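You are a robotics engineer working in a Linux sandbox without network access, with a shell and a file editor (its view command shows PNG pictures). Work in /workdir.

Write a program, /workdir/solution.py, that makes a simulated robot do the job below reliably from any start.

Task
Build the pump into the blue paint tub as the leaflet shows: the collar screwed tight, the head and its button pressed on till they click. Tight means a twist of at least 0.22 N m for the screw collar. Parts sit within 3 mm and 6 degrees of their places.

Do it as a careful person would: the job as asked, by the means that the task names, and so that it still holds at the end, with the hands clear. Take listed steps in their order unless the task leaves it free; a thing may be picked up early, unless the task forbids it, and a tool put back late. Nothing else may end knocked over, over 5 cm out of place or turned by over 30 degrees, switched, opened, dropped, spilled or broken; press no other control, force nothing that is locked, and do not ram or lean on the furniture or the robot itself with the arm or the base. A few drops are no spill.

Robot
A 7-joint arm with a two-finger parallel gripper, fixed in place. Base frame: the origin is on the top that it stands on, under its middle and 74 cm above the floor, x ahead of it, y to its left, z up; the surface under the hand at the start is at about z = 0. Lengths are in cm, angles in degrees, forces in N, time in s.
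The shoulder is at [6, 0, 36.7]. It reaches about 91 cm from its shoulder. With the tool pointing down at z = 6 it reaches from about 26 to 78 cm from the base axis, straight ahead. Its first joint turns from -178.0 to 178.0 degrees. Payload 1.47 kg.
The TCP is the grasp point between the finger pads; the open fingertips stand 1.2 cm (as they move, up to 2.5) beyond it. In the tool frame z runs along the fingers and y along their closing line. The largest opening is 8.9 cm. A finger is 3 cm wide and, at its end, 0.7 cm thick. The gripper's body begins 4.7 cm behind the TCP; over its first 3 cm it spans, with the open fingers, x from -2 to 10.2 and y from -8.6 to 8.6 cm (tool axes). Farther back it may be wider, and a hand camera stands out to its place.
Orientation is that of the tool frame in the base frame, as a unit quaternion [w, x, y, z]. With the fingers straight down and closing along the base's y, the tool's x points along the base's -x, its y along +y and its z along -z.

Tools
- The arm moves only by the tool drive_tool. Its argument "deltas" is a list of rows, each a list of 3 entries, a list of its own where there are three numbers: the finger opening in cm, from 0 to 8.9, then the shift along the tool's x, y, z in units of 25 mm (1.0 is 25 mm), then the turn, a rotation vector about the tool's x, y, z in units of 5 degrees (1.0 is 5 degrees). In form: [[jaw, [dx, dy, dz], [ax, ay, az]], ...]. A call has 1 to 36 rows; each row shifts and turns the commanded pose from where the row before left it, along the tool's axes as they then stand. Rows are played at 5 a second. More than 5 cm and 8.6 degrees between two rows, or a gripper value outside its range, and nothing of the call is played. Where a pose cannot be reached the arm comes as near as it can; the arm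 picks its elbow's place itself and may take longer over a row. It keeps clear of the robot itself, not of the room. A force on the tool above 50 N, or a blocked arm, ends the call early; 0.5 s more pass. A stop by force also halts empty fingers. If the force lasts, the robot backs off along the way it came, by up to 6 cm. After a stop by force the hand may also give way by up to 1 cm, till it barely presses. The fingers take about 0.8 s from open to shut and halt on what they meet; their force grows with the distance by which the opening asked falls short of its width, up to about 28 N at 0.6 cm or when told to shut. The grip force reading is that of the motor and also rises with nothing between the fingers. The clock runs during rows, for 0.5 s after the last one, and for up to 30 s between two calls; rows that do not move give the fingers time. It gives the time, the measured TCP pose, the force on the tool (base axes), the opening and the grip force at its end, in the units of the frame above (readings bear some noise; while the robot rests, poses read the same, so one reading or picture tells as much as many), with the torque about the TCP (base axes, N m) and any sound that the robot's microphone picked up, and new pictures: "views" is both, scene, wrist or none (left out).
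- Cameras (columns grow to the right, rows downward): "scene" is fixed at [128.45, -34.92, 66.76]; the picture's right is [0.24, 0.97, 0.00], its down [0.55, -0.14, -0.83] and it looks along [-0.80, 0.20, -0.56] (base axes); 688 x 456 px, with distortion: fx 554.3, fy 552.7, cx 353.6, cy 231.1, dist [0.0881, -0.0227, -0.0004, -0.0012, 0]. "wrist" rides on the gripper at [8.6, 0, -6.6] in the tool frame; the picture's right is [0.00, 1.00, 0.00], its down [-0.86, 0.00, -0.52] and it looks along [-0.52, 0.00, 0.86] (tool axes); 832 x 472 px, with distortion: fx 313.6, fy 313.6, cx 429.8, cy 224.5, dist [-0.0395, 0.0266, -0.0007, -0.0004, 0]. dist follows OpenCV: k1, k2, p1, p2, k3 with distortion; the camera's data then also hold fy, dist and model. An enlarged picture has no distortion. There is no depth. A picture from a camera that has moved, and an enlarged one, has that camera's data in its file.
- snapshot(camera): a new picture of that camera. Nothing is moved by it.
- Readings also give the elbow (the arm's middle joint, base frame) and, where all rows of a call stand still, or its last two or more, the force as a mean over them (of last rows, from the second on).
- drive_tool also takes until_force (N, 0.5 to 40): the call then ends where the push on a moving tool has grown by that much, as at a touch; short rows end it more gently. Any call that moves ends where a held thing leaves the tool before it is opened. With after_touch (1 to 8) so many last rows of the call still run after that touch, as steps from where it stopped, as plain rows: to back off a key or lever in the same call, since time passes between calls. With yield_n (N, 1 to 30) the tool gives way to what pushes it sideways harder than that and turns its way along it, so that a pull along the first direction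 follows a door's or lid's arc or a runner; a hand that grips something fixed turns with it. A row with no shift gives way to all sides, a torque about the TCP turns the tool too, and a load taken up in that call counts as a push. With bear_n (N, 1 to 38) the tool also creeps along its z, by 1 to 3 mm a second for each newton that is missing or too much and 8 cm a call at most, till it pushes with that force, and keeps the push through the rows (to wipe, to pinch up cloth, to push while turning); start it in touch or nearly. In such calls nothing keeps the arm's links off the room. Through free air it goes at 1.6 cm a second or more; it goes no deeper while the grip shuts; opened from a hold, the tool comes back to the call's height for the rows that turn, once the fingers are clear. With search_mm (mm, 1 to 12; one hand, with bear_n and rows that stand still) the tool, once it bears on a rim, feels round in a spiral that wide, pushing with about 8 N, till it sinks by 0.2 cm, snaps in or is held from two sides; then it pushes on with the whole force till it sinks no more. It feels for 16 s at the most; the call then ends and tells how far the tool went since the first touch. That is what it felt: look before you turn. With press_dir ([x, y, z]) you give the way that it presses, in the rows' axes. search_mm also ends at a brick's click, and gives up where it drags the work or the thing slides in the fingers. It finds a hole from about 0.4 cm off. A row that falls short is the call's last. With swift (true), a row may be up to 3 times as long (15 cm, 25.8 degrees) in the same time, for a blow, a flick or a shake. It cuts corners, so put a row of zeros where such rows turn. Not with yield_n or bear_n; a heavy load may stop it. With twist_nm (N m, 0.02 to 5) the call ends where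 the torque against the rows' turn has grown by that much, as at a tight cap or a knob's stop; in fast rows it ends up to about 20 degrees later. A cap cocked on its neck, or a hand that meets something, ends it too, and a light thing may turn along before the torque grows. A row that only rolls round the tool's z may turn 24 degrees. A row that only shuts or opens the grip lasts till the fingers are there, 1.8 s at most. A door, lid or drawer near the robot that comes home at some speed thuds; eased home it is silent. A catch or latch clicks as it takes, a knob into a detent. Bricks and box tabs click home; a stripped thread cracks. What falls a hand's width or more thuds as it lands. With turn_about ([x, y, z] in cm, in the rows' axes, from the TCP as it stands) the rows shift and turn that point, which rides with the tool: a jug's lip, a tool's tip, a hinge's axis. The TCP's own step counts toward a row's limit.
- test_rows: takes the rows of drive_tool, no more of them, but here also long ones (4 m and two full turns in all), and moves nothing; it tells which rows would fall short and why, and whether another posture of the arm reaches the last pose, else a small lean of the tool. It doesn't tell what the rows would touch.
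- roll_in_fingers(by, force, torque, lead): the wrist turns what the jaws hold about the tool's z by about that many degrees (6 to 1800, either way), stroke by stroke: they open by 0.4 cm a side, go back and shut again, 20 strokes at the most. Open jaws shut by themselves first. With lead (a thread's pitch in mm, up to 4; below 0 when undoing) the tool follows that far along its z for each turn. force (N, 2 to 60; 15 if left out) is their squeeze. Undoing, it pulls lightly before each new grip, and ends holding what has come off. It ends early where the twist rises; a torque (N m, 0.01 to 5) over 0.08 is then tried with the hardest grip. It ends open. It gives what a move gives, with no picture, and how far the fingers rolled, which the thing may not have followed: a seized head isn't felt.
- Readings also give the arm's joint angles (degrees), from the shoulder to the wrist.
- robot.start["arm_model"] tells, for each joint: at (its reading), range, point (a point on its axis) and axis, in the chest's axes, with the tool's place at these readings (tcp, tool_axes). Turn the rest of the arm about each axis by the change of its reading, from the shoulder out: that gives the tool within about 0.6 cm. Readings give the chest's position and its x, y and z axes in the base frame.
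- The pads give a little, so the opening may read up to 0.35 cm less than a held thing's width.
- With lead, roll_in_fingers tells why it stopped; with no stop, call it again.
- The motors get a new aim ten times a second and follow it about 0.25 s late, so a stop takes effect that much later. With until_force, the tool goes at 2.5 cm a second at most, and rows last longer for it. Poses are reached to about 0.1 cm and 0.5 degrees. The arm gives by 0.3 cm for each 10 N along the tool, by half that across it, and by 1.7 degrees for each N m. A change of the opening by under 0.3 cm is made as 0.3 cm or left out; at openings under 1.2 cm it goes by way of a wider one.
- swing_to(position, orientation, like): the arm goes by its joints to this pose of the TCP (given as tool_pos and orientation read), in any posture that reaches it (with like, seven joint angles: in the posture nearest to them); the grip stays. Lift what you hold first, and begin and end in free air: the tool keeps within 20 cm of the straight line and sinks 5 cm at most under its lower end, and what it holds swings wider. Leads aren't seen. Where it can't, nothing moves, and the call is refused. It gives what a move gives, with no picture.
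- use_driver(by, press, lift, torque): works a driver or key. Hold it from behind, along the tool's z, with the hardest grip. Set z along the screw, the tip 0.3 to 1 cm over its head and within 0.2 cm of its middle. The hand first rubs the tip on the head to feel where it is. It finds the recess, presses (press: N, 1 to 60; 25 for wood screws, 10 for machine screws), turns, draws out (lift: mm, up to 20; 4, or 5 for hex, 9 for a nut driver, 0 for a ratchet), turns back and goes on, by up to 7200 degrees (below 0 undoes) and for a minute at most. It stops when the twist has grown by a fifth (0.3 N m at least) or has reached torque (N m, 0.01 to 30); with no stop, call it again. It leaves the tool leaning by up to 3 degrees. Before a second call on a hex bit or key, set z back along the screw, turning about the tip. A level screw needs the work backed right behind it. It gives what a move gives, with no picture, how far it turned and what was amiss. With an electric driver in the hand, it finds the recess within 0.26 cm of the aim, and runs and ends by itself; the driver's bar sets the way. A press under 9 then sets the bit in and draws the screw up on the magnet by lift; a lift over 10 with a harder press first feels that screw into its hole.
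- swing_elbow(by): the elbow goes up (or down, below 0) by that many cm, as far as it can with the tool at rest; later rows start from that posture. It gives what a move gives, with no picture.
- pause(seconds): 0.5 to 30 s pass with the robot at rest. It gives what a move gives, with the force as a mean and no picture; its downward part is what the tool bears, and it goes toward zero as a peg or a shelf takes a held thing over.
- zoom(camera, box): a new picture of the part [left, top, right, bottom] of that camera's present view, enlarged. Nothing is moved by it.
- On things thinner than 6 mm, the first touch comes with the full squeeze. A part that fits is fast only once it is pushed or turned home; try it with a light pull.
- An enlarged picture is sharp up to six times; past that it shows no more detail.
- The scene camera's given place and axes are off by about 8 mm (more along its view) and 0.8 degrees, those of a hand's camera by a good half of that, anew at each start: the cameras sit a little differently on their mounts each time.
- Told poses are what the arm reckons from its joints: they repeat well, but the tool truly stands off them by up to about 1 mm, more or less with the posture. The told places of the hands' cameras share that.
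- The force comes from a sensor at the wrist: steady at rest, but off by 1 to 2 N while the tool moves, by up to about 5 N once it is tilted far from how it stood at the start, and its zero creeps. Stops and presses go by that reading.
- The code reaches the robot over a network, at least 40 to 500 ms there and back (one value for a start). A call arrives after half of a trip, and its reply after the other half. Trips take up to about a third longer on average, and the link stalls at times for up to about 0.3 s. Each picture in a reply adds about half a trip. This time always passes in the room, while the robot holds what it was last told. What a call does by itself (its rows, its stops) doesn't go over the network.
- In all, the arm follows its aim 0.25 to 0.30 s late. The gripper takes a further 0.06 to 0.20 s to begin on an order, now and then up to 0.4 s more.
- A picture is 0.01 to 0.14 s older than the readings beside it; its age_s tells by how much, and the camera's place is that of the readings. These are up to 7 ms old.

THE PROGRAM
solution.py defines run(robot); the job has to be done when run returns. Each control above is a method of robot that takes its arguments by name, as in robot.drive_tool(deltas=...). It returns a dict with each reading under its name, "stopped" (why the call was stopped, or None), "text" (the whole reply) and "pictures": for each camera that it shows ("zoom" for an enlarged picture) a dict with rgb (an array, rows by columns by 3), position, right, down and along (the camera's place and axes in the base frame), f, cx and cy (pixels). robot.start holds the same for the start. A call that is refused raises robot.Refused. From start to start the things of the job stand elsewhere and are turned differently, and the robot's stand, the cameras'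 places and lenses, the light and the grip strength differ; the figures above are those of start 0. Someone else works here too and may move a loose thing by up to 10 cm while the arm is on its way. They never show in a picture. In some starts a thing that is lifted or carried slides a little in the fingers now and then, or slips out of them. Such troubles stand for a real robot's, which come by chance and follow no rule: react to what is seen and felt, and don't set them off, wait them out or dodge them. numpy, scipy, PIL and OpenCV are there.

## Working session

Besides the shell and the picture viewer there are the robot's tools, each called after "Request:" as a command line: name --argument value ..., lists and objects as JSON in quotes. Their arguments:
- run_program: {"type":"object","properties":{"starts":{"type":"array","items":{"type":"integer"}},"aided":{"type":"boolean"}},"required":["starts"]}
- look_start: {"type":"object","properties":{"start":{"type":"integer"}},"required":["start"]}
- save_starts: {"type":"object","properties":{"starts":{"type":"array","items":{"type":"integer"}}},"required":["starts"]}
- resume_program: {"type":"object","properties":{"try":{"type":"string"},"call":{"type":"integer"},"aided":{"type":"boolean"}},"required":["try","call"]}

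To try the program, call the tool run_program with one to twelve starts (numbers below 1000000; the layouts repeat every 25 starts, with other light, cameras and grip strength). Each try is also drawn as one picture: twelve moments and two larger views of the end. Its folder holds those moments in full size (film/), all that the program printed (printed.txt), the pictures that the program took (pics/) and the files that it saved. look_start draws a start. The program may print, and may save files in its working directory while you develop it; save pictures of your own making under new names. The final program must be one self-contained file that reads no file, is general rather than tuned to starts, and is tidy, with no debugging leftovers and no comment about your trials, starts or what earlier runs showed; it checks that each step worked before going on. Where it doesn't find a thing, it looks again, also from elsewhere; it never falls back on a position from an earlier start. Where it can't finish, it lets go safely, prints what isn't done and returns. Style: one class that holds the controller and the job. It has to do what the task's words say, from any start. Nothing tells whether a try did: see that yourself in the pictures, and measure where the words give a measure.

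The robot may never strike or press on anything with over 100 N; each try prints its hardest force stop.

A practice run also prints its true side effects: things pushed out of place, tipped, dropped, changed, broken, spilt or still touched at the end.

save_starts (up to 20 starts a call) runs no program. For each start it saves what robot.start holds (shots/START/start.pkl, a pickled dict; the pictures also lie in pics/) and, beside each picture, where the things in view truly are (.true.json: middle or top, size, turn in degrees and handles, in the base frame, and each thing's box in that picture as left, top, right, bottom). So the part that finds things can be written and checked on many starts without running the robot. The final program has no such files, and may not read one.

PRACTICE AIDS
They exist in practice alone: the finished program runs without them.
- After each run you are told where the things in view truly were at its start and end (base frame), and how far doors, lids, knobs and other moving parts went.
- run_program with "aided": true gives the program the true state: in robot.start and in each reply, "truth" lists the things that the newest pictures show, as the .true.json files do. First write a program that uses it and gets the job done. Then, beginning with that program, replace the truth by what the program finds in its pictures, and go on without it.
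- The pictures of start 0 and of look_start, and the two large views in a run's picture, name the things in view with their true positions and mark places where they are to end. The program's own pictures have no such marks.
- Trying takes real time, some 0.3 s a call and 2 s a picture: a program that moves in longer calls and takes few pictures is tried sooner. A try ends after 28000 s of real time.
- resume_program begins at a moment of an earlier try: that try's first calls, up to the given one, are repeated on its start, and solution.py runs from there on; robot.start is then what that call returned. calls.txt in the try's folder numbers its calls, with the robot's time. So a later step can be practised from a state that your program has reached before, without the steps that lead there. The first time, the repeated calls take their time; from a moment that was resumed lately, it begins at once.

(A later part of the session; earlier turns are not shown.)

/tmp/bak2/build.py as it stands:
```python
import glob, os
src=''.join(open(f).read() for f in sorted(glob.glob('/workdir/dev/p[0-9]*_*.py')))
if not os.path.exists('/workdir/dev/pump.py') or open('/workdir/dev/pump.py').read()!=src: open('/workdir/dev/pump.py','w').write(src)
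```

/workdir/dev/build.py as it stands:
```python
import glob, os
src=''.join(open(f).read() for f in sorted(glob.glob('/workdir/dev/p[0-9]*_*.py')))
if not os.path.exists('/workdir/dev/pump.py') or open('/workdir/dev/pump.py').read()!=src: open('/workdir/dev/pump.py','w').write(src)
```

View /workdir/runs/022_start25/film.png

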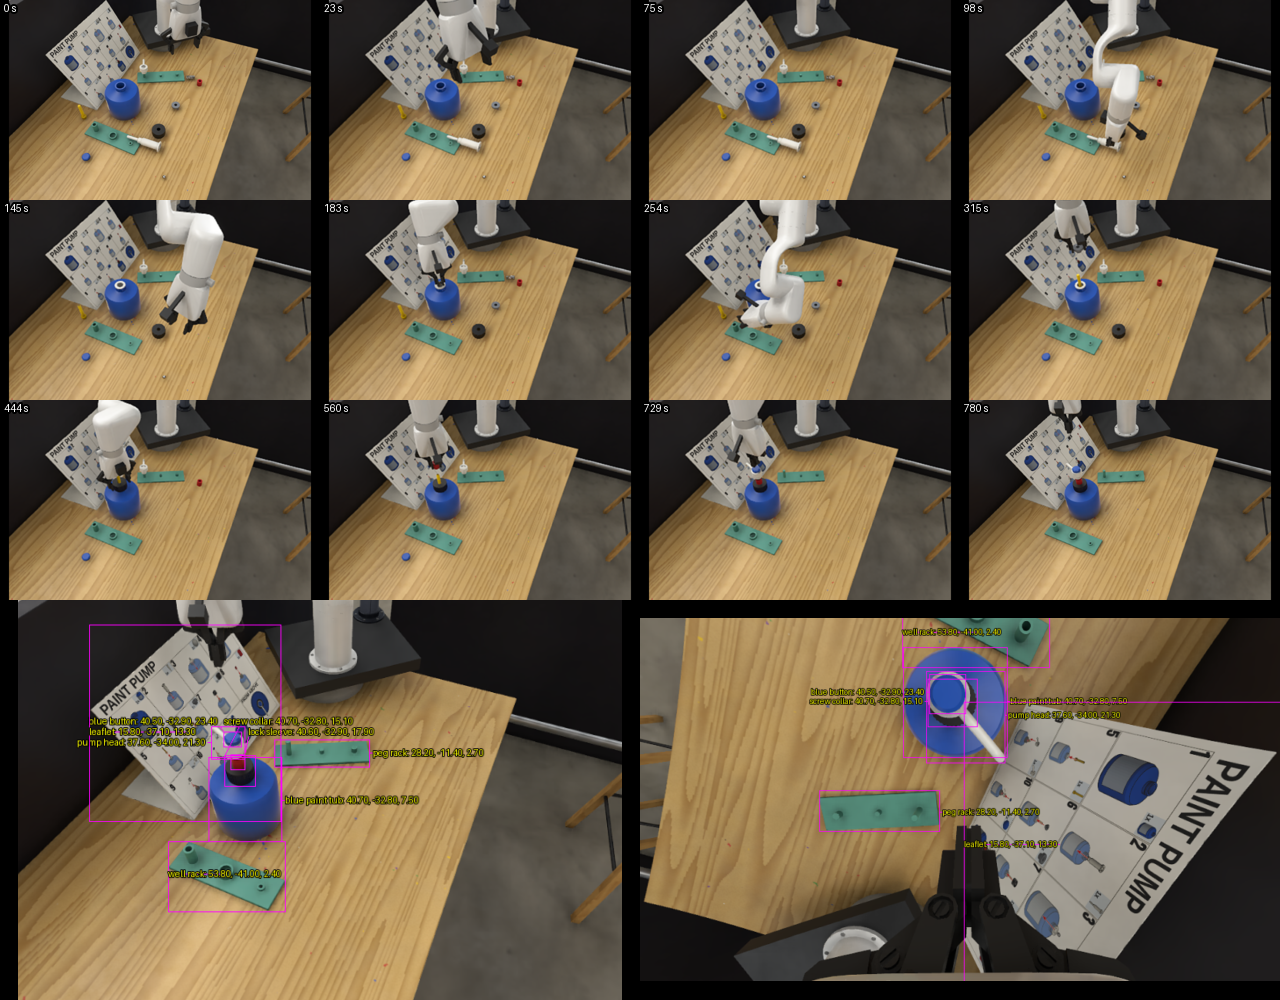

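```bash
cd /workdir && cat dev/p5_see.py dev/p5_spot.py
```

```text
    # Shapes

    @staticmethod
    def distance(shape, points):
        """The distance of points (in the shape's frame) from the shape; below 0 inside it."""
        least = np.inf
        for piece in shape:
            local = (points - piece["frame"][:3, 3]) @ piece["frame"][:3, :3]
            if "profile" in piece:
                cell = np.stack([local[..., 2] + 1, np.hypot(local[..., 0], local[..., 1])], -1) / GRAIN
                nearest = np.clip(cell + 0.5, 0, np.array(piece["depth"].shape) - 1).astype(int)
                beyond = np.maximum(np.linalg.norm(cell - nearest, axis=-1) - 1, 0)
                gap = piece["depth"][nearest[..., 0], nearest[..., 1]] + 0.9 * GRAIN * beyond
            else:
                across = (local[..., 1:] @ piece["normals"].T - (piece["section"] * piece["normals"]).sum(1)).max(-1)
                along = abs(local[..., 0]) - piece["half"]
                gap = np.where((across > 0) & (along > 0), np.hypot(across, along), np.maximum(across, along))
            least = np.minimum(least, gap)
        return least

    @staticmethod
    def placed(shape, frame):
        return [dict(piece, frame=frame @ piece["frame"]) for piece in shape]

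    @staticmethod
    def skin(piece, count=24):
        """Rings of points round a piece, one ring for each corner of its outline (prisms: one ring in all)."""
        if "profile" in piece:
            angle = np.linspace(0, 2 * np.pi, count, endpoint=False)
            radius, height = piece["profile"].T[:, :, None]
            rings = np.stack([radius * np.cos(angle), radius * np.sin(angle), height + 0 * angle], -1)
        else:
            rings = np.array([[(x, y, z) for y, z in piece["section"]] for x in (-piece["half"], piece["half"])])
        return moved(piece["frame"], rings)

    def middle(self, shape):
        """The centre and the radius of a ball round the shape."""
        points = np.vstack([self.skin(piece, 8).reshape(-1, 3) for piece in shape])
        centre = (points.min(0) + points.max(0)) / 2
        return centre, np.linalg.norm(points - centre, axis=1).max()

    def centre_of(self, name, frame=None):
        return moved(self.things[name] if frame is None else frame, self.middle(SHAPES[name])[0])[0]

    def top_of(self, name):
        return self.skin(SHAPES[name][0])[..., 2].max()

    def outline(self, shape, eye, screens=()):
        """Points on the edges of a placed shape that an eye sees past the screens, and the edges' directions."""
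        points, ways = [], []

        def line(frame, start, end, gap):
            count = int(np.clip(np.linalg.norm(end - start) / gap, 2, 40))
            points.append(moved(frame, start + np.outer((np.arange(count) + 0.5) / count, end - start)))
            ways.append(np.tile(frame[:3, :3] @ unit(end - start), (count, 1)))

        def circle(frame, radius, height):
            angle = np.linspace(0, 2 * np.pi, int(np.clip(30 * radius, 24, 90)), endpoint=False)
            points.append(moved(frame, level_ring(angle) * radius + UP * height))
            ways.append(level_ring(angle + np.pi / 2) @ frame[:3, :3].T)

        def level_ring(angle):
            return np.stack([np.cos(angle), np.sin(angle), 0 * angle], -1)

        for piece in shape:
            frame = piece["frame"]
            if "section" in piece:
                left, right = self.skin(dict(piece, frame=pose()))
                for k in range(len(left)):
                    for start, end in ((left[k], right[k]), (left[k], left[k - 1]), (right[k], right[k - 1])):
                        if np.linalg.norm(end - start) > 1:
                            line(frame, start, end, 0.6)
            elif piece["profile"] is SHAPES["ball"][0]["profile"]:
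                centre = moved(frame, 0.65 * UP)[0]
                circle(self.pointing(centre, eye - centre), 0.65, 0.02)
            else:
                x, y, z = (eye - frame[:3, 3]) @ frame[:3, :3]
                profile = piece["profile"]
                for k, (radius, height) in enumerate(profile):
                    if radius > 0 and k not in piece["smooth"]:
                        circle(frame, radius, height)
                    out, rise = profile[min(k + 1, len(profile) - 1)] - profile[k]
                    grazing = (rise * radius + out * (z - height)) / (rise * np.hypot(x, y) + 1e-9)
                    if rise > 0.2 and abs(grazing) < 1:
                        for way in level_ring(np.arctan2(y, x) + np.array([1, -1]) * np.arccos(grazing)):
                            line(frame, way * radius + UP * height, way * (radius + out) + UP * (height + rise), 0.2)
        points, ways = np.vstack(points), np.vstack(ways)
        rays = unit(eye - points)[:, None]
        near = points[:, None] + rays * np.r_[0.08:1:0.08, 1:4:0.2, 4:16:0.6][:, None]
        seen = self.distance(shape, near).min(1) > -0.03
        seen &= ~self.blocked(screens, points, eye)
        return points[seen], ways[seen]

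    def blocked(self, screens, points, eyes):
        """Which of the lines of sight from points to eyes pass through one of the screens."""
        points, eyes = np.broadcast_arrays(points, eyes)
        length = 0.93 * np.linalg.norm(eyes - points, axis=1)
        ways, hidden = unit(eyes - points), np.zeros(len(points), bool)
        for piece in screens:
            frame = piece["frame"]
            if "profile" in piece:
                size = piece["profile"].max(0) * [1, 0.5]
                offset = moved(frame, size[1] * UP) - points
                near = np.linalg.norm(np.cross(offset, ways), axis=1) < np.hypot(*size)
                steps = (offset * ways).sum(1)[near, None] + np.linspace(-1, 1, 40) * np.hypot(*size)
                along = points[near, None] + ways[near, None] * steps.clip(0.08, length[near, None])[..., None]
                hidden[near] |= self.distance([piece], along).min(1) < -0.03
            else:
                normals = np.vstack([np.insert(piece["normals"], 0, 0, 1), [[1, 0, 0], [-1, 0, 0]]]) @ frame[:3, :3].T
                limits = np.r_[(piece["section"] * piece["normals"]).sum(1), piece["half"], piece["half"]] - 0.03
                rates = ways @ normals.T + 1e-9
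                cuts = (limits - (points - frame[:3, 3]) @ normals.T) / rates
                entry = np.where(rates < 0, cuts, 0.08).max(1)
                hidden |= entry < np.where(rates > 0, cuts, length[:, None]).min(1)
        return hidden

    @staticmethod
    def pointing(origin, axis):
        """A frame with its z along the axis and its x level."""
        axis = unit(axis)
        side = unit(np.cross(UP, axis)) if abs(axis[2]) < 0.99999 else np.array([1.0, 0, 0])
        frame = pose(origin)
        frame[:3, :3] = np.stack([side, np.cross(axis, side), axis], 1)
        return frame

    # Pictures

    def view_of(self, camera, picture):
        left, _, right = np.linalg.svd(np.array([picture["right"], picture["down"], picture["along"]]).T)
        told = pose(picture["position"])
        told[:3, :3] = left @ right
        smooth = cv2.GaussianBlur(np.asarray(picture["rgb"], np.float32), (0, 0), 0.9)
        return dict(camera=camera, told=told, f=picture["f"], centre=np.array([picture["cx"], picture["cy"]]),
                    rgb=smooth, tone=np.sqrt(smooth + 8) * 24, hand=[])

    def lens(self, view):
        return view["told"] @ self.mounts[view["camera"]]

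    def project(self, view, points):
        lens = self.lens(view)
        local = (points - lens[:3, 3]) @ lens[:3, :3]
        return local[..., :2] / np.maximum(local[..., 2:], 0.5) * view["f"] + view["centre"]

    def cast(self, view, pixels, height):
        """Where the rays through pixels meet the level plane at a height."""
        lens = self.lens(view)
        flat = (np.asarray(pixels, float) - view["centre"]) / view["f"]
        rays = flat @ lens[:3, :2].T + lens[:3, 2]
        return lens[:3, 3] + rays * (height - lens[2, 3]) / np.minimum(rays[..., 2:], -1e-3)

    def scale(self, view, point):
        """Pixels to the cm at a point."""
        lens = self.lens(view)
        return view["f"] / max((point - lens[:3, 3]) @ lens[:3, 2], 0.5)

    @staticmethod
    def sample(image, pixels):
        pixels = np.asarray(pixels, np.float32)
        return cv2.remap(image, pixels[..., 0], pixels[..., 1], cv2.INTER_LINEAR, borderMode=cv2.BORDER_REPLICATE)

    @staticmethod
    def within(view, pixels, border=3):
        return np.all((pixels > border) & (pixels < np.array(view["rgb"].shape[1::-1]) - 1 - border), -1)

    def silhouette(self, view, shape, size=None, origin=(0, 0)):
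        """The pixels that a placed shape covers."""
        mask = np.zeros(size or view["rgb"].shape[:2], np.uint8)
        lens = self.lens(view)
        for piece in shape:
            rings = self.skin(piece)
            for pair in zip(rings, rings[1:]):
                points = np.vstack(pair)
                depth = (points - lens[:3, 3]) @ lens[:3, 2] - 1
                ahead, behind = points[depth > 0], points[depth <= 0]
                if len(ahead) and len(behind):
                    share = depth[depth > 0, None] / (depth[depth > 0, None] - depth[depth <= 0])
                    cuts = ahead[:, None] + (behind - ahead[:, None]) * share[..., None]
                    ahead = np.vstack([ahead, cuts.reshape(-1, 3)])
                if len(ahead):
                    corners = np.round((self.project(view, ahead) - origin) * 8).astype(np.int32)
                    cv2.fillConvexPoly(mask, cv2.convexHull(corners), 1, shift=3)
        return mask > 0

    def edge_points(self, view, shape, screens):
        """The shape's edge points in a picture: in space, in pixels, and their normals in pixels."""
        points, ways = self.outline(shape, self.lens(view)[:3, 3], [*screens, *view["hand"]])
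        pixels = self.project(view, points)
        along = unit(self.project(view, points + 0.01 * ways) - pixels)
        keep = self.within(view, pixels)
        return points[keep], pixels[keep], along[keep, ::-1] * [1, -1]

    def nearest_edges(self, view, pixels, normals, reach):
        """How far along each normal the picture has an edge, and how plain that edge is (0 to 1)."""
        steps = np.arange(-reach - 1.5, reach + 1.51, 0.5)
        line = pixels[:, None] + normals[:, None] * steps[:, None]
        side = normals[:, None, ::-1] * [1.5, -1.5]
        tones = sum(self.sample(view["tone"], line + k * side) for k in (-1, 0, 1)) / 3
        slope, steps = np.linalg.norm(tones[:, 2:] - tones[:, :-2], axis=2), steps[2:-2]
        before, here, after = slope[:, :-2], slope[:, 1:-1], slope[:, 2:]
        merit = np.sqrt(here) * ((here >= before) & (here >= after)) * np.exp(-0.6 * (steps / reach) ** 2)
        best = np.arange(len(pixels)), merit.argmax(1)
        bend = np.minimum(before[best] - 2 * here[best] + after[best], -1e-6)
        offset = steps[best[1]] + np.clip(0.25 * (before[best] - after[best]) / bend, -0.5, 0.5)
        return offset, np.clip((here[best] - 2.5) / 5, 0, 1) * (merit[best] > 0)

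    def best_shift(self, view, pixels, normals, reach):
        """The shift (pixels) that lays the edge points best on the picture's edges."""
        step = max(1.0, reach / 14)
        tone = cv2.GaussianBlur(view["tone"], (0, 0), 0.6 * step)
        slopes = [cv2.Sobel(tone, cv2.CV_32F, *order) * step / 8 for order in ((1, 0), (0, 1))]
        span = np.arange(-np.ceil(reach / step), np.ceil(reach / step) + 1) * step
        shifts = np.array([s for s in itertools.product(span, span) if np.hypot(*s) <= reach + step])
        thin = slice(None, None, len(pixels) // 200 + 1)
        spots = pixels[thin, None] + shifts
        across = sum(self.sample(slope, spots) * normals[thin, k, None, None] for k, slope in enumerate(slopes))
        return shifts[np.tanh(np.linalg.norm(across, axis=2) / 14).mean(0).argmax()]

    def fit(self, shape, frame, views, play, slack=0.5, screens=(), axes=np.eye(3), mount_play=None):
        """Lays a shape on the edges in the views, from a guess at its pose.

        play tells how far the guess may be off in its three shifts and three turns (along axes), and slack how far
        off it may look in a picture. With mount_play the camera's mount is corrected too.
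        """
        own_centre = self.middle(shape)[0]
        weight = 1 / np.r_[play, np.zeros(6) if mount_play is None else mount_play].clip(1e-5) ** 2
        total = np.zeros(12)
        for reach in ([None] if slack else []) + [0.25, 0.15, 0.08, 0.05, 0.04]:
            centre = moved(frame, own_centre)[0]
            rows, misses, trusts = [], [], []
            for view in views:
                points, pixels, normals = self.edge_points(view, self.placed(shape, frame), screens)
                if len(points) < 8:
                    continue
                lens, scale = self.lens(view), self.scale(view, centre)
                if reach is None:
                    offset = normals @ self.best_shift(view, pixels, normals, slack * scale)
                    trust = np.ones(len(points))
                else:
                    offset, trust = self.nearest_edges(view, pixels, normals, max(2.0, reach * scale))
                local = (points - lens[:3, 3]) @ lens[:3, :3]
                pull = np.c_[normals, -(normals * local[:, :2]).sum(1) / local[:, 2]] * view["f"] / local[:, 2:] / scale
                push = pull @ lens[:3, :3].T
                rows.append(np.c_[push @ axes, np.radians(np.cross(points - centre, push)) @ axes,
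                                  -pull, -np.radians(np.cross(local, pull))])
                misses.append(offset / scale)
                trusts.append(trust)
            if not rows:
                break
            rows, misses, trusts = np.vstack(rows), np.concatenate(misses), np.concatenate(trusts)
            step = np.zeros(12)
            for round_ in range(5):
                width = (reach or 1) * (1 if round_ == 0 else 0.35)
                trust = trusts / (1 + ((misses - rows @ step) / width) ** 2) / (0.04 + (reach or 0.3) / 2) ** 2
                system = (rows.T * trust) @ rows + np.diag(weight)
                step = np.linalg.solve(system, rows.T @ (trust * misses) - weight * total)
            total += step
            frame = pose(centre + axes @ step[:3], axes @ step[3:6]) @ pose(-centre) @ frame
            if mount_play is not None:
                self.mounts[views[0]["camera"]] = self.mounts[views[0]["camera"]] @ pose(step[6:9], step[9:])
        return frame

    def support(self, shape, frame, views, screens=()):
        """The share of a shape's edges that the pictures show where it is thought to be."""
        hits = [np.zeros(4)]
        for view in views:
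            points, pixels, normals = self.edge_points(view, self.placed(shape, frame), screens)
            if len(points):
                scale = self.scale(view, points.mean(0))
                offset, trust = self.nearest_edges(view, pixels, normals, max(2.0, 0.06 * scale))
                hits.append(trust * (abs(offset) < max(1.0, 0.04 * scale)))
        return float(np.concatenate(hits).mean())

    # Finding things

    @staticmethod
    def tints(view):
        """Each pixel's colour and lightness against those of the table's wood."""
        if "tints" not in view:
            red, green, blue = np.moveaxis(np.log(view["rgb"] + 6), 2, 0)
            tints = np.stack([red - green - 0.21, blue - green + 0.45, green - np.median(green)], -1)
            for spread in (0.2, 0.1):
                wood = (abs(tints[..., 0]) < 0.6 * spread) & (abs(tints[..., 1]) < spread)
                tints -= np.median(tints[wood], 0) if wood.mean() > 0.03 else 0
            wood &= tints[..., 2] > -0.6
            small = cv2.resize(np.dstack([tints[..., 2] * wood, wood]).astype(np.float32), None, fx=1 / 8, fy=1 / 8,
                               interpolation=cv2.INTER_AREA)
            around = cv2.resize(cv2.GaussianBlur(small, (0, 0), 4), wood.shape[::-1])
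            tints[..., 2] -= around[..., 0] / (around[..., 1] + 0.02)
            view["tints"] = tints
        return view["tints"]

    def likeness(self, view, colour):
        if colour not in view:
            low, high = np.array(COLOURS[colour], np.float32).T
            inside = np.minimum(self.tints(view) - low, high - self.tints(view)).min(-1)
            view[colour] = np.clip(inside / 0.06 + 0.5, 0, 1).astype(np.float32)
        return view[colour]

    def ground(self, view):
        return np.maximum(self.likeness(view, "wood"), self.likeness(view, "green"))

    def lowest(self, name, frame):
        return min(moved(frame, self.skin(piece).reshape(-1, 3))[:, 2].min() for piece in SHAPES[name])

    def rests(self, name):
        """The poses in which a thing can rest at the origin, but for a turn about the vertical."""
        frames = [pose(turn=(lean, 0, 0)) for lean in LOOKS[name][2]]
        frames = [raised(frame, -self.lowest(name, frame)) for frame in frames]
        return frames + [pose(ON_PEG * UP, (0, 3, 0))] * (name == "head")

    def spot(self, name, view, known):
        """Likely poses of a thing in one picture, as (score, pose), from its colour and its outline."""
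        colour, thickness, _ = LOOKS[name]
        shape = SHAPES[name]
        centre, size = self.middle(shape)
        height, width = view["rgb"].shape[:2]
        scale = self.scale(view, self.cast(view, (width / 2, height / 2), centre[2]))
        shrink = min(1.0, max(9 / thickness, 18 / size) / scale)
        open_ = ~self.silhouette(view, known + view["hand"])
        like = self.likeness(view, colour)
        ground = self.ground(view) * (1 - like)
        layers = np.dstack([like, 1 - 0.5 * ground - 0.5 * (1 - like), like * 0 + 1]) * open_[..., None]
        layers = cv2.resize(layers, None, fx=shrink, fy=shrink, interpolation=cv2.INTER_AREA)
        small = dict(view, f=view["f"] * shrink, centre=(view["centre"] + 0.5) * shrink - 0.5)
        blur = 0.3 * thickness * scale * shrink
        blob = cv2.GaussianBlur(layers[..., 0], (0, 0), blur)
        blob *= cv2.GaussianBlur(layers[..., 2] - layers[..., 1], (0, 0), 3 * blur) + 0.1
        peaks = np.argwhere((blob == cv2.dilate(blob, np.ones((int(4 * blur) | 1,) * 2))) & (blob > 0.12))
        found = []
        for row, column in sorted(peaks, key=lambda peak: -blob[tuple(peak)])[:6]:
            for rest in self.rests(name):
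                def trial(yaw, rest=rest, pixel=(column, row)):
                    return *self.match(shape, spin(yaw) @ rest, small, layers, np.array(pixel)), yaw
                if len(shape) == 1 and abs(rest[2, 2]) > 0.999:
                    found.append(trial(0.0)[:2])
                    continue
                coarse = sorted(map(trial, np.arange(0, 360, 20.0)), key=lambda each: -each[0])
                for best in coarse[:2] if coarse[0][0] > 0.2 else []:
                    for step in (8, 4, 2):
                        pixel = np.round(self.project(small, moved(best[1], centre))[0]).astype(int)
                        trials = [trial(best[2] + k * step, rest, pixel) for k in (-1, 0, 1)]
                        best = max(trials, key=lambda each: each[0])
                    found.append(best[:2])
        return sorted((each for each in found if each[0] > 0.25), key=lambda each: -each[0])

    def match(self, shape, frame, view, layers, pixel):
        """Slides a shape's silhouette about a pixel to where its colour fills it and the table surrounds it."""
        centre, size = self.middle(shape)
        centre = moved(frame, centre)[0]
        there = self.cast(view, pixel, centre[2])
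        if np.hypot(*there[:2]) > 130:
            return 0.0, frame
        frame = pose(there - centre) @ frame
        half = int(1.25 * size * self.scale(view, there)) + 4
        play = half * 2 // 3
        mask = self.silhouette(view, self.placed(shape, frame), (2 * half + 1,) * 2, pixel - half).astype(np.float32)
        band = cv2.dilate(mask, np.ones((7, 7))) - cv2.dilate(mask, np.ones((3, 3)))
        shift = np.float32([[1, 0, half + play - pixel[0]], [0, 1, half + play - pixel[1]]])
        like, other, seen = cv2.split(cv2.warpAffine(layers, shift, (2 * (half + play) + 1,) * 2))

        def mean(layer, region, least):
            total, count = (cv2.matchTemplate(image, region, cv2.TM_CCORR) for image in (layer, seen))
            return total / np.maximum(count, least * region.sum() + 1e-6)

        score = mean(like, mask, 0.8) + mean(seen - other, band, 0.6) - 1
        best = np.array(np.unravel_index(score.argmax(), score.shape)[::-1])
        return float(score.max()), pose(self.cast(view, pixel + best - play, centre[2]) - there) @ frame

    def grounded(self, name, frame, view):
        """A guess at the table's height, slid along the line of sight onto a rack's plate if one is under it."""
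        centre = moved(frame, self.middle(SHAPES[name])[0])[0]
        way = self.lens(view)[:3, 3] - centre
        shift = way * PLATE / way[2]
        racks = [self.things[rack] for rack in RACKS if rack in self.things]
        if name in STEPS and self.lowest(name, frame) < 1 and any(
                np.all(abs((centre + shift - rack[:3, 3]) @ rack[:3, :2]) < [3.5, 11.5]) for rack in racks):
            return pose(shift) @ frame
        return frame

    @staticmethod
    def play_of(name, frame):
        """How far a resting thing's first guess may be off, in its three shifts and three turns."""
        if name not in STEPS:
            return [1, 1, 0.02, 0, 0, 0 if name == "tub" else 5]
        standing = lean_of(frame) % 179.9 < 0.2 and name != "head"
        if standing:
            return [1, 1, 0.2 if name == "ball" else 0.04, 0, 0, 0]
        return [1, 1, 0.05 if name == "spring" else 0.3, 3, 3, 8]

    def screens(self, *skip):
        return [piece for name in self.things if name not in (*skip, "wall", "column") for piece in self.shape_of(name)]

    def sees(self, view, point, border=3):
        lens = self.lens(view)
        return self.within(view, self.project(view, point), border) & ((point - lens[:3, 3]) @ lens[:3, 2] > 1)

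    def doubt(self, name, frame, views):
        """How much of the level round a thing shows neither the table nor a rack, as beyond the table's edge."""
        radius = self.middle(SHAPES[name])[1] + 1
        ring = self.centre_of(name, frame) * [1, 1, 0] + radius * level(np.arange(0, 360, 10.0))
        screens, shares = self.screens(name, *RACKS) + self.placed(SHAPES[name], frame), [np.ones(4)]
        for view in views:
            open_ = self.sees(view, ring) & ~self.blocked(screens + view["hand"], ring, self.lens(view)[:3, 3])
            shares.append(self.sample(self.ground(view), self.project(view, ring[None]))[0, open_])
        return max(0.0, 0.9 - np.concatenate(shares).mean()) * (name in STEPS)

    def coloured(self, name, frame, views):
        """How much of a part's surface, as far as it would show, has the part's colour in the best of the views."""
        shape, shares = self.placed(SHAPES[name], frame), [0.0]
        rings = self.skin(shape[0])
        points = np.vstack([rings[:-1] + k * (rings[1:] - rings[:-1]) for k in (0.3, 0.5, 0.7)]).reshape(-1, 3)
        for view in views:
            screens = [*shape, *self.screens(name), *view["hand"]]
            shown = self.sees(view, points) & ~self.blocked(screens, points, self.lens(view)[:3, 3])
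            like = self.sample(self.likeness(view, LOOKS[name][0]), self.project(view, points[None]))[0, shown]
            shares.append(like.sum() / max(len(like), 20))
        return max(shares)

    def find(self, name, views, hints=()):
        """The likely poses of a thing in some pictures, as (score, pose), best first; hints are poses to try too."""
        known, screens = self.screens(name, *(RACKS if name in STEPS else ())), self.screens(name)
        guesses = [(score, self.grounded(name, frame, view))
                   for view in views for score, frame in self.spot(name, view, known)[:6]]
        found, tried = [], []
        for score, frame in sorted(guesses + [(0.5, hint) for hint in hints], key=lambda guess: -guess[0]):
            if len(tried) < 8 and all(abs(frame - other).max() > 0.3 for other in tried):
                tried.append(frame)
                showing = [view for view in views if self.sees(view, frame[:3, 3], -30)]
                frame = self.fit(SHAPES[name], frame, showing, self.play_of(name, frame), 0.6, screens)
                shown = self.support(SHAPES[name], frame, showing, screens)
                found.append((0.5 * score + shown - 1.2 * self.doubt(name, frame, showing), frame))
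        return sorted(found, key=lambda each: -each[0])

    def pin_down(self, name, frame, view, others):
        """Lays a resting part on a close view, with its depth from other views too; gives its pose and support."""
        shape, screens, play = SHAPES[name], self.screens(name), self.play_of(name, frame)
        best = None, -1.0
        for views in ([view], [view, *others], [view, *others]):
            frame = self.fit(shape, frame, views, play, 0.5, screens)
            frame = raised(frame, max(0.0, -0.1 - self.lowest(name, frame)))
            near = self.fit(shape, frame, [view], np.minimum(play, [0.2, 0.2, 0.02, 0.3, 0.3, 1]), 0.2, screens)
            shown = self.support(shape, near, [view], screens)
            if shown > best[1] - 0.08:
                best = near, shown
        if name == "spring" and best[1] < 0.72:  # its coils can be taken for its ends
            centre, shifts = self.centre_of(name, best[0]), np.linspace(-0.8, 0.8, 5)
            x, y, yaw = grid(shifts, shifts, [0, -7, 7] if play[5] else [0])
            for start in pose(centre + np.c_[x, y, 0 * x], np.outer(yaw, UP)) @ pose(-centre) @ best[0]:
                near = self.fit(shape, start, [view], np.minimum(play, [0.3, 0.3, 0.02, 1, 1, 4]), 0, screens)
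                best = max(best, (near, self.support(shape, near, [view], screens)), key=lambda each: each[1])
        return best

    def find_leaflet(self, views, guess, spans):
        """Lays the leaflet's border and its blue prints on the pictures, in ever finer steps; gives score and pose."""
        def face(across, up):
            return np.stack(np.broadcast_arrays(across, -9.65 + 0.498 * up, 0.3 + 0.867 * up), -1).reshape(-1, 3)

        def border(out):
            return np.vstack([face(np.linspace(-19, 19, 8), np.array([[-out], [30.2 + out]])),
                              face(np.array([[-21 - out], [21 + out]]), np.linspace(2, 28, 6))])

        frames, prints = guess[None], face(np.array([-15.1, 5.2, 13.4, 16.8]), np.array([23.5, 3.5, 4.8, 4.8]))
        for span, step, turn, notch in spans:
            shifts, turns = np.arange(-span, span + 0.01, step), np.arange(-turn, turn + 0.01, notch)
            x, y, yaw = grid(shifts, shifts, turns)
            frames = (frames[:, None] @ pose(np.c_[x, y, 0 * x], np.outer(yaw, UP))).reshape(-1, 4, 4)
            score = np.zeros(len(frames))
            for view in views:
                eye, blur = self.lens(view)[:3, 3], 0.3 * step * self.scale(view, guess[:3, 3] + 13 * UP)
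                facing = ((eye - frames[:, :3, 3]) * (frames[:, :3, :3] @ [0, -0.867, 0.498])).sum(1) > 20
                inset = max(0.3, 0.6 * step)
                for colour, points, weight in (("paper", border(-inset), 1), ("paper", border(inset), -1),
                                               ("blue", prints, 0.7 * (step > 0.9))):
                    layer = cv2.GaussianBlur(self.likeness(view, colour), (0, 0), np.clip(blur, 0.5, 12))
                    pixels = self.project(view, moved(frames, points))
                    columns, rows = np.moveaxis(np.clip(pixels, 0, np.array(layer.shape[::-1]) - 1).astype(int), -1, 0)
                    score += weight * facing * ((layer[rows, columns] - 0.5) * self.within(view, pixels)).mean(1)
            frames, best = frames[np.argsort(-score)[:6]], score.max()
        return best, frames[0]
```

```bash
cd /workdir; grep -h REFUSED runs/0*/log.txt | sort | uniq -c | sort -rn | head -50; grep -l REFUSED runs/0*/log.txt
```

```text
     16    REFUSED swing_to it found no way there; nothing moved [   3.   46.    6.  104.   17.   87. -166.] [-5. 48. -0. 88. 14. 77. 18.] [55.  1.  9.]
     16    REFUSED swing_to it found no way there; nothing moved [   3.   46.    6.  104.   17.   87. -166.] [ 7. 43. -0. 96.  4. 75.  4.] [50.  7.  9.]
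     16    REFUSED swing_to it found no way there; nothing moved [   3.   46.    6.  104.   17.   87. -166.] [ 14.  42.   0.  98. -10.  74. -11.] [50.  7.  9.]
     16    REFUSED swing_to it found no way there; nothing moved [   3.   46.    6.  104.   17.   87. -166.] [ 1. 51. -0. 81.  1. 83.  1.] [55.  2.  9.]
     16    REFUSED swing_to it found no way there; nothing moved [   3.   46.    6.  104.   17.   87. -166.] [ -6.  33.  -0. 115.  15.  65.  14.] [45.  1.  9.]
     16    REFUSED swing_to it found no way there; nothing moved [   3.   46.    6.  104.   17.   87. -166.] [  9.  33.   0. 114. -13.  66. -12.] [45.  2.  9.]
     16    REFUSED swing_to it found no way there; nothing moved [   3.   46.    6.  104.   17.   87. -166.] [  8.  49.   0.  86. -13.  78. -16.] [55.  2.  9.]
     16    REFUSED swing_to it found no way there; nothing moved [   3.   46.    6.  104.   17.   87. -166.] [  2.  35.  -0. 111.   1.  69.   1.] [45.  2.  9.]
      5    REFUSED swing_to it found no way there; nothing moved [-88. -28.  -2. 116.  -1.  92.  32.] [-86. -45.   0. 119.  -9.  92.  33.] [  4. -27.  56.]
      1    REFUSED swing_to it found no way there; nothing moved [14. 58. -1. 66.  2. 58. 12.] [ 65.   7.   0. 126. -54. 108. 160.] [37. 17. 37.]
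      1    REFUSED swing_to it found no way there; nothing moved [-97. -59.  -2. 134.  12.  96. -56.] [-93. -46.  -0. 134.  16.  92. -92.] [ 12. -24.  46.]
      1    REFUSED swing_to it found no way there; nothing moved [-97. -59.  -2. 134.  12.  96. -56.] [-83. -63.  -0. 143.  11.  88. -42.] [ 13. -20.  46.]
      1    REFUSED swing_to it found no way there; nothing moved [-96. -43.  -2. 122.  -2.  85.   2.] [-44. -21.  -0. 113.  14.  80. -48.] [ 39. -23.  50.]
      1    REFUSED swing_to it found no way there; nothing moved [-93. -51.  -0. 134. -12.  86.  47.] [-90. -60.   0. 145.  -8.  81.  31.] [  3. -24.  45.]
      1    REFUSED swing_to it found no way there; nothing moved [-93. -51.  -0. 134. -12.  86.  47.] [-80. -53.   0. 141. -14.  84.  61.] [  5. -25.  45.]
      1    REFUSED swing_to it found no way there; nothing moved [-92. -52.  -1. 135. -12.  86.  47.] [-90. -60.   0. 145.  -8.  81.  31.] [  3. -24.  45.]
      1    REFUSED swing_to it found no way there; nothing moved [-92. -52.  -1. 135. -12.  86.  47.] [-80. -53.   0. 141. -14.  84.  61.] [  5. -25.  45.]
      1    REFUSED swing_to it found no way there; nothing moved [-92. -51.  -1. 135. -13.  86.  48.] [-81. -53.   0. 142. -14.  83.  60.] [  5. -25.  44.]
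      1    REFUSED swing_to it found no way there; nothing moved [-92. -51.  -1. 134. -12.  86.  47.] [-90. -60.   0. 145.  -8.  81.  31.] [  3. -24.  45.]
      1    REFUSED swing_to it found no way there; nothing moved [-92. -51.  -1. 134. -12.  86.  47.] [-80. -53.   0. 141. -14.  84.  61.] [  5. -25.  45.]
      1    REFUSED swing_to it found no way there; nothing moved [-92. -51.  -0. 135. -12.  86.  47.] [-90. -60.   0. 145.  -8.  81.  31.] [  3. -24.  45.]
      1    REFUSED swing_to it found no way there; nothing moved [-92. -51.  -0. 135. -12.  86.  47.] [-80. -53.   0. 141. -14.  84.  61.] [  5. -25.  45.]
      1    REFUSED swing_to it found no way there; nothing moved [-92. -51.  -0. 134. -12.  86.  47.] [-90. -60.   0. 145.  -8.  81.  31.] [  3. -24.  45.]
      1    REFUSED swing_to it found no way there; nothing moved [-92. -51.  -0. 134. -12.  86.  47.] [-80. -53.   0. 141. -14.  84.  61.] [  5. -25.  45.]
      1    REFUSED swing_to it found no way there; nothing moved [-90. -54.  -2. 121.   7.  99. -30.] [-90. -59.  -0. 144.   8.  81. -30.] [  9. -24.  45.]
      1    REFUSED swing_to it found no way there; nothing moved [-84. -35.  -1. 124. -16.  86.  75.] [-82. -51.   0. 140. -14.  82.  59.] [  4. -26.  45.]
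      1    REFUSED swing_to it found no way there; nothing moved [-84. -35.  -1. 124. -16.  86.  75.] [-78. -42.   0. 135. -16.  85.  83.] [  5. -28.  45.]
      1    REFUSED swing_to it found no way there; nothing moved [-82. -35.  -3. 125.  13.  83. -66.] [-78. -42.   0. 136.  14.  78. -60.] [ 18. -28.  45.]
      1    REFUSED swing_to it found no way there; nothing moved [-77. -28.  -2. 116.  -1.  92.  20.] [-80. -63.   0. 127.  -5. 100.  19.] [  7. -18.  55.]
      1    REFUSED swing_to it found no way there; nothing moved [-55.  -8.  -0.  85.  11.  99. -62.] [ -93.  -50.   -0.  117.   17.  119. -106.] [ 12. -14.  56.]
      1    REFUSED swing_to it found no way there; nothing moved [-55.  -8.  -0.  85.  11.  99. -62.] [ -85.  -52.   -0.  135.   14.  106. -122.] [ 13. -16.  46.]
      1    REFUSED swing_to it found no way there; nothing moved [-50. -16.  -3. 116.   9.  66. -35.] [-92. -47.  -0. 118.  15. 103. -68.] [ 12. -22.  56.]
      1    REFUSED swing_to it found no way there; nothing moved [-49.  29.  60. 159.  62. -28. -97.] [ -78.   67.   95.  160.   93.  -88. -159.] [31. -9. 18.]
      1    REFUSED swing_to it found no way there; nothing moved [-30.  13.  -1. 148.  46.  41.  28.] [-22. -12.   0. 154.  -8. -22.   3.] [ 55. -17.  39.]
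      1    REFUSED swing_to it found no way there; nothing moved [-30.  13.  -1. 148.  46.  41.  28.] [ -4. -11.  -0. 150.  33. -26. -12.] [ 56. -13.  40.]
      1    REFUSED swing_to it found no way there; nothing moved [-110.  -28.   -3.  116.   -1.   92.  -30.] [-115.  -72.   -3.  123.    7.  116.  -32.] [ 4. -9. 56.]
      1    REFUSED swing_to it found no way there; nothing moved [-10.   4.  34. 158.  32.  26.  -2.] [-48.  45.  75. 163.  72. -30.  11.] [32. 13.  7.]
      1    REFUSED swing_to it found no way there; nothing moved [ 96. -48.   2. 139.   2.  73.  -4.] [ 98. -41.   0. 118.   1.  87.  -2.] [ 1. 30. 56.]
      1    REFUSED swing_to it found no way there; nothing moved [ 96. -48.   2. 138.   2.  74.  -4.] [ 98. -41.   0. 118.   1.  87.  -2.] [ 2. 30. 56.]
      1    REFUSED swing_to it found no way there; nothing moved [ 96. -48.   2. 138.   2.  74.  -3.] [ 98. -41.   0. 118.   1.  88.  -2.] [ 1. 30. 56.]
      1    REFUSED swing_to it found no way there; nothing moved [ 96. -48.   2. 138.   2.  74.  -3.] [ 98. -41.   0. 118.   1.  87.  -2.] [ 1. 30. 56.]
      1    REFUSED swing_to it found no way there; nothing moved [ 96. -48.   2. 138.   2.  73.  -3.] [ 98. -41.   0. 118.   1.  87.  -2.] [ 1. 30. 56.]
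      1    REFUSED swing_to it found no way there; nothing moved [ 96. -48.   2. 138.   2.  73.  -3.] [ 98. -41.   0. 118.   0.  87.  -2.] [ 1. 30. 56.]
      1    REFUSED swing_to it found no way there; nothing moved [ 68.  12.   2. 141. -64.  92. 155.] [ 23.  34.   1. 103. -15. 103.   2.] [39.  7. 20.]
      1    REFUSED swing_to it found no way there; nothing moved [ 42.  46. -42. 140.  15.  75. 163.] [ -20.   40.   -0.   78.   59.   95. -142.] [66.  1. 33.]
      1    REFUSED swing_to it found no way there; nothing moved [ 14.  17.   2. 123.  -8.  43. -46.] [ 22.  15.   0. 117. -78.  88. 142.] [58. -5. 37.]
      1    REFUSED swing_to it found no way there; nothing moved [ -7.   4.  31. 158.  33.  27.  -2.] [-48.  44.  76. 163.  72. -30.  12.] [32. 13.  7.]
      1    REFUSED swing_to it found no way there; nothing moved [ -6.   3.  30. 158.  33.  26.  -2.] [-48.  44.  76. 163.  72. -30.  12.] [32. 13.  7.]
      1    REFUSED swing_to it found no way there; nothing moved [ -43.   24.   60.  159.   55.  -23. -106.] [ -78.   67.   94.  160.   93.  -88. -159.] [31. -9. 18.]
      1    REFUSED swing_to it found no way there; nothing moved [ -43.   24.   60.  159.   54.  -23. -105.] [ -78.   67.   94.  160.   93.  -88. -159.] [31. -9. 18.]
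runs/017_start10/log.txt
runs/018_start11/log.txt
runs/018_start12/log.txt
runs/018_start27/log.txt
runs/018_start7/log.txt
runs/018_start8/log.txt
runs/019_start42/log.txt
runs/021_start29/log.txt
runs/021_start36/log.txt
runs/021_start37/log.txt
runs/021_start39/log.txt
```

```bash
cd /workdir && grep -nE -B8 -A6 'REFUSED' runs/021_start29/log.txt | head -80; grep -n -i -m5 refus runs/021_start29/calls.txt; cat dev/ov.py
```

```text
95-[365|493|595|v52] FORCED DROP bush 45 [42. 16.  9.]
96-[368|498|598|v52] !! setback: the bush slipped in the fingers or out of them
97-[369|499|599|v52] == bush
98-   stack ['scene'] [-0.07  0.  ] 0.56 err [-0.08  0.28  0.  ] 
99-[378|510|612|v53] locate bush 1.26 ['0.71@180', '0.37@0', '0.32@54'] [36.58 13.24  2.08] err [-0.02  0.14  0.08] lean 180/180
100-   plan bush direct  NONE 0.0s
101-   plan bush REGRASP  lean 120 [ 1.1   0.29 -0.61] 2.9s
102-[382|521|623|v55] pick bush sup 0.91 d 0.12 err [-0.04  0.26  0.09] lean 180/180 tool lean 60
103:   REFUSED swing_to it found no way there; nothing moved [   3.   46.    6.  104.   17.   87. -166.] [ 1. 51. -0. 81.  1. 83.  1.] [55.  2.  9.]
104:   REFUSED swing_to it found no way there; nothing moved [   3.   46.    6.  104.   17.   87. -166.] [  2.  35.  -0. 111.   1.  69.   1.] [45.  2.  9.]
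105:   REFUSED swing_to it found no way there; nothing moved [   3.   46.    6.  104.   17.   87. -166.] [ 7. 43. -0. 96.  4. 75.  4.] [50.  7.  9.]
106:   REFUSED swing_to it found no way there; nothing moved [   3.   46.    6.  104.   17.   87. -166.] [ 14.  42.   0.  98. -10.  74. -11.] [50.  7.  9.]
107:   REFUSED swing_to it found no way there; nothing moved [   3.   46.    6.  104.   17.   87. -166.] [  8.  49.   0.  86. -13.  78. -16.] [55.  2.  9.]
108:   REFUSED swing_to it found no way there; nothing moved [   3.   46.    6.  104.   17.   87. -166.] [  9.  33.   0. 114. -13.  66. -12.] [45.  2.  9.]
109:   REFUSED swing_to it found no way there; nothing moved [   3.   46.    6.  104.   17.   87. -166.] [-5. 48. -0. 88. 14. 77. 18.] [55.  1.  9.]
110:   REFUSED swing_to it found no way there; nothing moved [   3.   46.    6.  104.   17.   87. -166.] [ -6.  33.  -0. 115.  15.  65.  14.] [45.  1.  9.]
111-[388|531|637|v56] NOWAY finite 732 from [   3.   46.    6.  104.   17.   87. -166.] set_down
112-[388|531|637|v57] !! setback: no clear way for the arm
113:   REFUSED swing_to it found no way there; nothing moved [   3.   46.    6.  104.   17.   87. -166.] [ 1. 51. -0. 81.  1. 83.  1.] [55.  2.  9.]
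114:   REFUSED swing_to it found no way there; nothing moved [   3.   46.    6.  104.   17.   87. -166.] [  2.  35.  -0. 111.   1.  69.   1.] [45.  2.  9.]
115:   REFUSED swing_to it found no way there; nothing moved [   3.   46.    6.  104.   17.   87. -166.] [ 7. 43. -0. 96.  4. 75.  4.] [50.  7.  9.]
116:   REFUSED swing_to it found no way there; nothing moved [   3.   46.    6.  104.   17.   87. -166.] [ 14.  42.   0.  98. -10.  74. -11.] [50.  7.  9.]
117:   REFUSED swing_to it found no way there; nothing moved [   3.   46.    6.  104.   17.   87. -166.] [  8.  49.   0.  86. -13.  78. -16.] [55.  2.  9.]
118:   REFUSED swing_to it found no way there; nothing moved [   3.   46.    6.  104.   17.   87. -166.] [  9.  33.   0. 114. -13.  66. -12.] [45.  2.  9.]
119:   REFUSED swing_to it found no way there; nothing moved [   3.   46.    6.  104.   17.   87. -166.] [-5. 48. -0. 88. 14. 77. 18.] [55.  1.  9.]
120:   REFUSED swing_to it found no way there; nothing moved [   3.   46.    6.  104.   17.   87. -166.] [ -6.  33.  -0. 115.  15.  65.  14.] [45.  1.  9.]
121-[388|531|642|v57] NOWAY finite 732 from [   3.   46.    6.  104.   17.   87. -166.] set_down
122:   REFUSED swing_to it found no way there; nothing moved [   3.   46.    6.  104.   17.   87. -166.] [ 1. 51. -0. 81.  1. 83.  1.] [55.  2.  9.]
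123:   REFUSED swing_to it found no way there; nothing moved [   3.   46.    6.  104.   17.   87. -166.] [  2.  35.  -0. 111.   1.  69.   1.] [45.  2.  9.]
124:   REFUSED swing_to it found no way there; nothing moved [   3.   46.    6.  104.   17.   87. -166.] [ 7. 43. -0. 96.  4. 75.  4.] [50.  7.  9.]
125:   REFUSED swing_to it found no way there; nothing moved [   3.   46.    6.  104.   17.   87. -166.] [ 14.  42.   0.  98. -10.  74. -11.] [50.  7.  9.]
126:   REFUSED swing_to it found no way there; nothing moved [   3.   46.    6.  104.   17.   87. -166.] [  8.  49.   0.  86. -13.  78. -16.] [55.  2.  9.]
127:   REFUSED swing_to it found no way there; nothing moved [   3.   46.    6.  104.   17.   87. -166.] [  9.  33.   0. 114. -13.  66. -12.] [45.  2.  9.]
128:   REFUSED swing_to it found no way there; nothing moved [   3.   46.    6.  104.   17.   87. -166.] [-5. 48. -0. 88. 14. 77. 18.] [55.  1.  9.]
129:   REFUSED swing_to it found no way there; nothing moved [   3.   46.    6.  104.   17.   87. -166.] [ -6.  33.  -0. 115.  15.  65.  14.] [45.  1.  9.]
130-[388|531|646|v58] NOWAY finite 732 from [   3.   46.    6.  104.   17.   87. -166.] set_down
131:   REFUSED swing_to it found no way there; nothing moved [   3.   46.    6.  104.   17.   87. -166.] [ 1. 51. -0. 81.  1. 83.  1.] [55.  2.  9.]
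132:   REFUSED swing_to it found no way there; nothing moved [   3.   46.    6.  104.   17.   87. -166.] [  2.  35.  -0. 111.   1.  69.   1.] [45.  2.  9.]
133:   REFUSED swing_to it found no way there; nothing moved [   3.   46.    6.  104.   17.   87. -166.] [ 7. 43. -0. 96.  4. 75.  4.] [50.  7.  9.]
134:   REFUSED swing_to it found no way there; nothing moved [   3.   46.    6.  104.   17.   87. -166.] [ 14.  42.   0.  98. -10.  74. -11.] [50.  7.  9.]
135:   REFUSED swing_to it found no way there; nothing moved [   3.   46.    6.  104.   17.   87. -166.] [  8.  49.   0.  86. -13.  78. -16.] [55.  2.  9.]
136:   REFUSED swing_to it found no way there; nothing moved [   3.   46.    6.  104.   17.   87. -166.] [  9.  33.   0. 114. -13.  66. -12.] [45.  2.  9.]
137:   REFUSED swing_to it found no way there; nothing moved [   3.   46.    6.  104.   17.   87. -166.] [-5. 48. -0. 88. 14. 77. 18.] [55.  1.  9.]
138:   REFUSED swing_to it found no way there; nothing moved [   3.   46.    6.  104.   17.   87. -166.] [ -6.  33.  -0. 115.  15.  65.  14.] [45.  1.  9.]
139-[388|531|651|v59] NOWAY finite 732 from [   3.   46.    6.  104.   17.   87. -166.] set_down
140-[388|531|651|v60] == bush
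141-   stack ['scene'] [-0.07  0.01] 0.56 err [-0.08  0.28  0.  ] 
142-   stack ['scene'] [-0.07  0.  ] 0.56 err [-0.08  0.28  0.  ] 
143-[390|531|653|v61] NOWAY finite 0 from [   3.   46.    6.  104.   17.   87. -166.] line_up
144-[390|531|653|v62] !! setback: no clear way for the arm
145:   REFUSED swing_to it found no way there; nothing moved [   3.   46.    6.  104.   17.   87. -166.] [ 1. 51. -0. 81.  1. 83.  1.] [55.  2.  9.]
146:   REFUSED swing_to it found no way there; nothing moved [   3.   46.    6.  104.   17.   87. -166.] [  2.  35.  -0. 111.   1.  69.   1.] [45.  2.  9.]
147:   REFUSED swing_to it found no way there; nothing moved [   3.   46.    6.  104.   17.   87. -166.] [ 7. 43. -0. 96.  4. 75.  4.] [50.  7.  9.]
148:   REFUSED swing_to it found no way there; nothing moved [   3.   46.    6.  104.   17.   87. -166.] [ 14.  42.   0.  98. -10.  74. -11.] [50.  7.  9.]
149:   REFUSED swing_to it found no way there; nothing moved [   3.   46.    6.  104.   17.   87. -166.] [  8.  49.   0.  86. -13.  78. -16.] [55.  2.  9.]
150:   REFUSED swing_to it found no way there; nothing moved [   3.   46.    6.  104.   17.   87. -166.] [  9.  33.   0. 114. -13.  66. -12.] [45.  2.  9.]
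151:   REFUSED swing_to it found no way there; nothing moved [   3.   46.    6.  104.   17.   87. -166.] [-5. 48. -0. 88. 14. 77. 18.] [55.  1.  9.]
152:   REFUSED swing_to it found no way there; nothing moved [   3.   46.    6.  104.   17.   87. -166.] [ -6.  33.  -0. 115.  15.  65.  14.] [45.  1.  9.]
153-[390|531|658|v62] NOWAY finite 732 from [   3.   46.    6.  104.   17.   87. -166.] set_down
154:   REFUSED swing_to it found no way there; nothing moved [   3.   46.    6.  104.   17.   87. -166.] [ 1. 51. -0. 81.  1. 83.  1.] [55.  2.  9.]
155:   REFUSED swing_to it found no way there; nothing moved [   3.   46.    6.  104.   17.   87. -166.] [  2.  35.  -0. 111.   1.  69.   1.] [45.  2.  9.]
156:   REFUSED swing_to it found no way there; nothing moved [   3.   46.    6.  104.   17.   87. -166.] [ 7. 43. -0. 96.  4. 75.  4.] [50.  7.  9.]
157:   REFUSED swing_to it found no way there; nothing moved [   3.   46.    6.  104.   17.   87. -166.] [ 14.  42.   0.  98. -10.  74. -11.] [50.  7.  9.]
158:   REFUSED swing_to it found no way there; nothing moved [   3.   46.    6.  104.   17.   87. -166.] [  8.  49.   0.  86. -13.  78. -16.] [55.  2.  9.]
159:   REFUSED swing_to it found no way there; nothing moved [   3.   46.    6.  104.   17.   87. -166.] [  9.  33.   0. 114. -13.  66. -12.] [45.  2.  9.]
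160:   REFUSED swing_to it found no way there; nothing moved [   3.   46.    6.  104.   17.   87. -166.] [-5. 48. -0. 88. 14. 77. 18.] [55.  1.  9.]
161:   REFUSED swing_to it found no way there; nothing moved [   3.   46.    6.  104.   17.   87. -166.] [ -6.  33.  -0. 115.  15.  65.  14.] [45.  1.  9.]
162-[390|531|662|v63] NOWAY finite 732 from [   3.   46.    6.  104.   17.   87. -166.] set_down
163:   REFUSED swing_to it found no way there; nothing moved [   3.   46.    6.  104.   17.   87. -166.] [ 1. 51. -0. 81.  1. 83.  1.] [55.  2.  9.]
164:   REFUSED swing_to it found no way there; nothing moved [   3.   46.    6.  104.   17.   87. -166.] [  2.  35.  -0. 111.   1.  69.   1.] [45.  2.  9.]
165:   REFUSED swing_to it found no way there; nothing moved [   3.   46.    6.  104.   17.   87. -166.] [ 7. 43. -0. 96.  4. 75.  4.] [50.  7.  9.]
166:   REFUSED swing_to it found no way there; nothing moved [   3.   46.    6.  104.   17.   87. -166.] [ 14.  42.   0.  98. -10.  74. -11.] [50.  7.  9.]
167:   REFUSED swing_to it found no way there; nothing moved [   3.   46.    6.  104.   17.   87. -166.] [  8.  49.   0.  86. -13.  78. -16.] [55.  2.  9.]
168:   REFUSED swing_to it found no way there; nothing moved [   3.   46.    6.  104.   17.   87. -166.] [  9.  33.   0. 114. -13.  66. -12.] [45.  2.  9.]
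169:   REFUSED swing_to it found no way there; nothing moved [   3.   46.    6.  104.   17.   87. -166.] [-5. 48. -0. 88. 14. 77. 18.] [55.  1.  9.]
170:   REFUSED swing_to it found no way there; nothing moved [   3.   46.    6.  104.   17.   87. -166.] [ -6.  33.  -0. 115.  15.  65.  14.] [45.  1.  9.]
171-[390|531|667|v64] NOWAY finite 732 from [   3.   46.    6.  104.   17.   87. -166.] set_down
172-[390|531|667|v65] == bush
173-   stack ['scene'] [-0.07  0.01] 0.57 err [-0.08  0.28  0.  ] 
174-   stack ['scene'] [-0.07  0.01] 0.56 err [-0.08  0.28  0.  ] 
exec(open('/workdir/dev/build.py').read())
from pump import *
from sv import SV
from mont import mont
import time,pickle,glob,os
np.set_printoptions(precision=2,suppress=True,linewidth=160)
NAMES={'blue paint tub':'tub','pump barrel':'barrel','valve ball':'ball','pump spring':'spring','pump piston':'piston','guide bush':'bush','lock sleeve':'sleeve','screw collar':'collar','pump head':'head','blue button':'button','leaflet':'leaflet','well rack':'well rack','peg rack':'peg rack'}
def tpose(t):
    n=NAMES[t['name']]; c=np.array(t['centre']); h=t['size'][2]
    if n=='head': return pose(c,(0,0,t['yaw']-90))@pose((-3.15,0,-1.6))
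    if n=='ball': return pose(c-[0,0,.65])
    return pose(c,(0,0,t['yaw']))@pose(turn=(t['tilt'],0,0))@pose((0,0,-h/2))
def draw(b,v,shapes,k=1,col=(0,255,255)):
    im=np.ascontiguousarray(v['rgb'][:,:,::-1].clip(0,255).astype(np.uint8))
    if k!=1: im=cv2.resize(im,None,fx=k,fy=k,interpolation=cv2.INTER_CUBIC)
    for sh in shapes:
        _,px,_=b.edge_points(v,sh,[])
        for p in px: cv2.circle(im,tuple(np.round(((p+.5)*k-.5)*8).astype(int)),8,col,-1,cv2.LINE_AA,3)
    return im
class Fake:
    def __init__(s,k): s.start=pickle.load(open(f'/workdir/shots/{k}/start.pkl','rb'))
def offline(k):
    b=PumpBuilder(Fake(k)); b.mounts['wrist']=pickle.load(open('/workdir/dev/mounts.pkl','rb'))[k][0]; return b
def state(path,start=None):
    import re
    k=int(re.search(r'start(\d+)',path).group(1)) if start is None else start
    f=Fake(k if os.path.exists(f'/workdir/shots/{k}') else 0); sp=os.path.dirname(path)+'/start.pkl'
    if os.path.exists(sp): f.start=pickle.load(open(sp,'rb'))
    b=PumpBuilder(f); d=pickle.load(open(path,'rb')); b.things['column']=pose(); d['things'].setdefault('column',pose())
    for key in('things','mounts','hold','held','built','tool','angles','opening','label','table'):
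        if key in d: setattr(b,key,d[key])
    if 'angles' not in d: b.angles=b.postures(b.tool[None])[0][0]
    def revive(v):
        sm=cv2.GaussianBlur(np.asarray(v['raw'],np.float32),(0,0),.9); return dict(v,rgb=sm,tone=np.sqrt(sm+8)*24)
    return b,[revive(v) for v in d['views']],d['truth']
```

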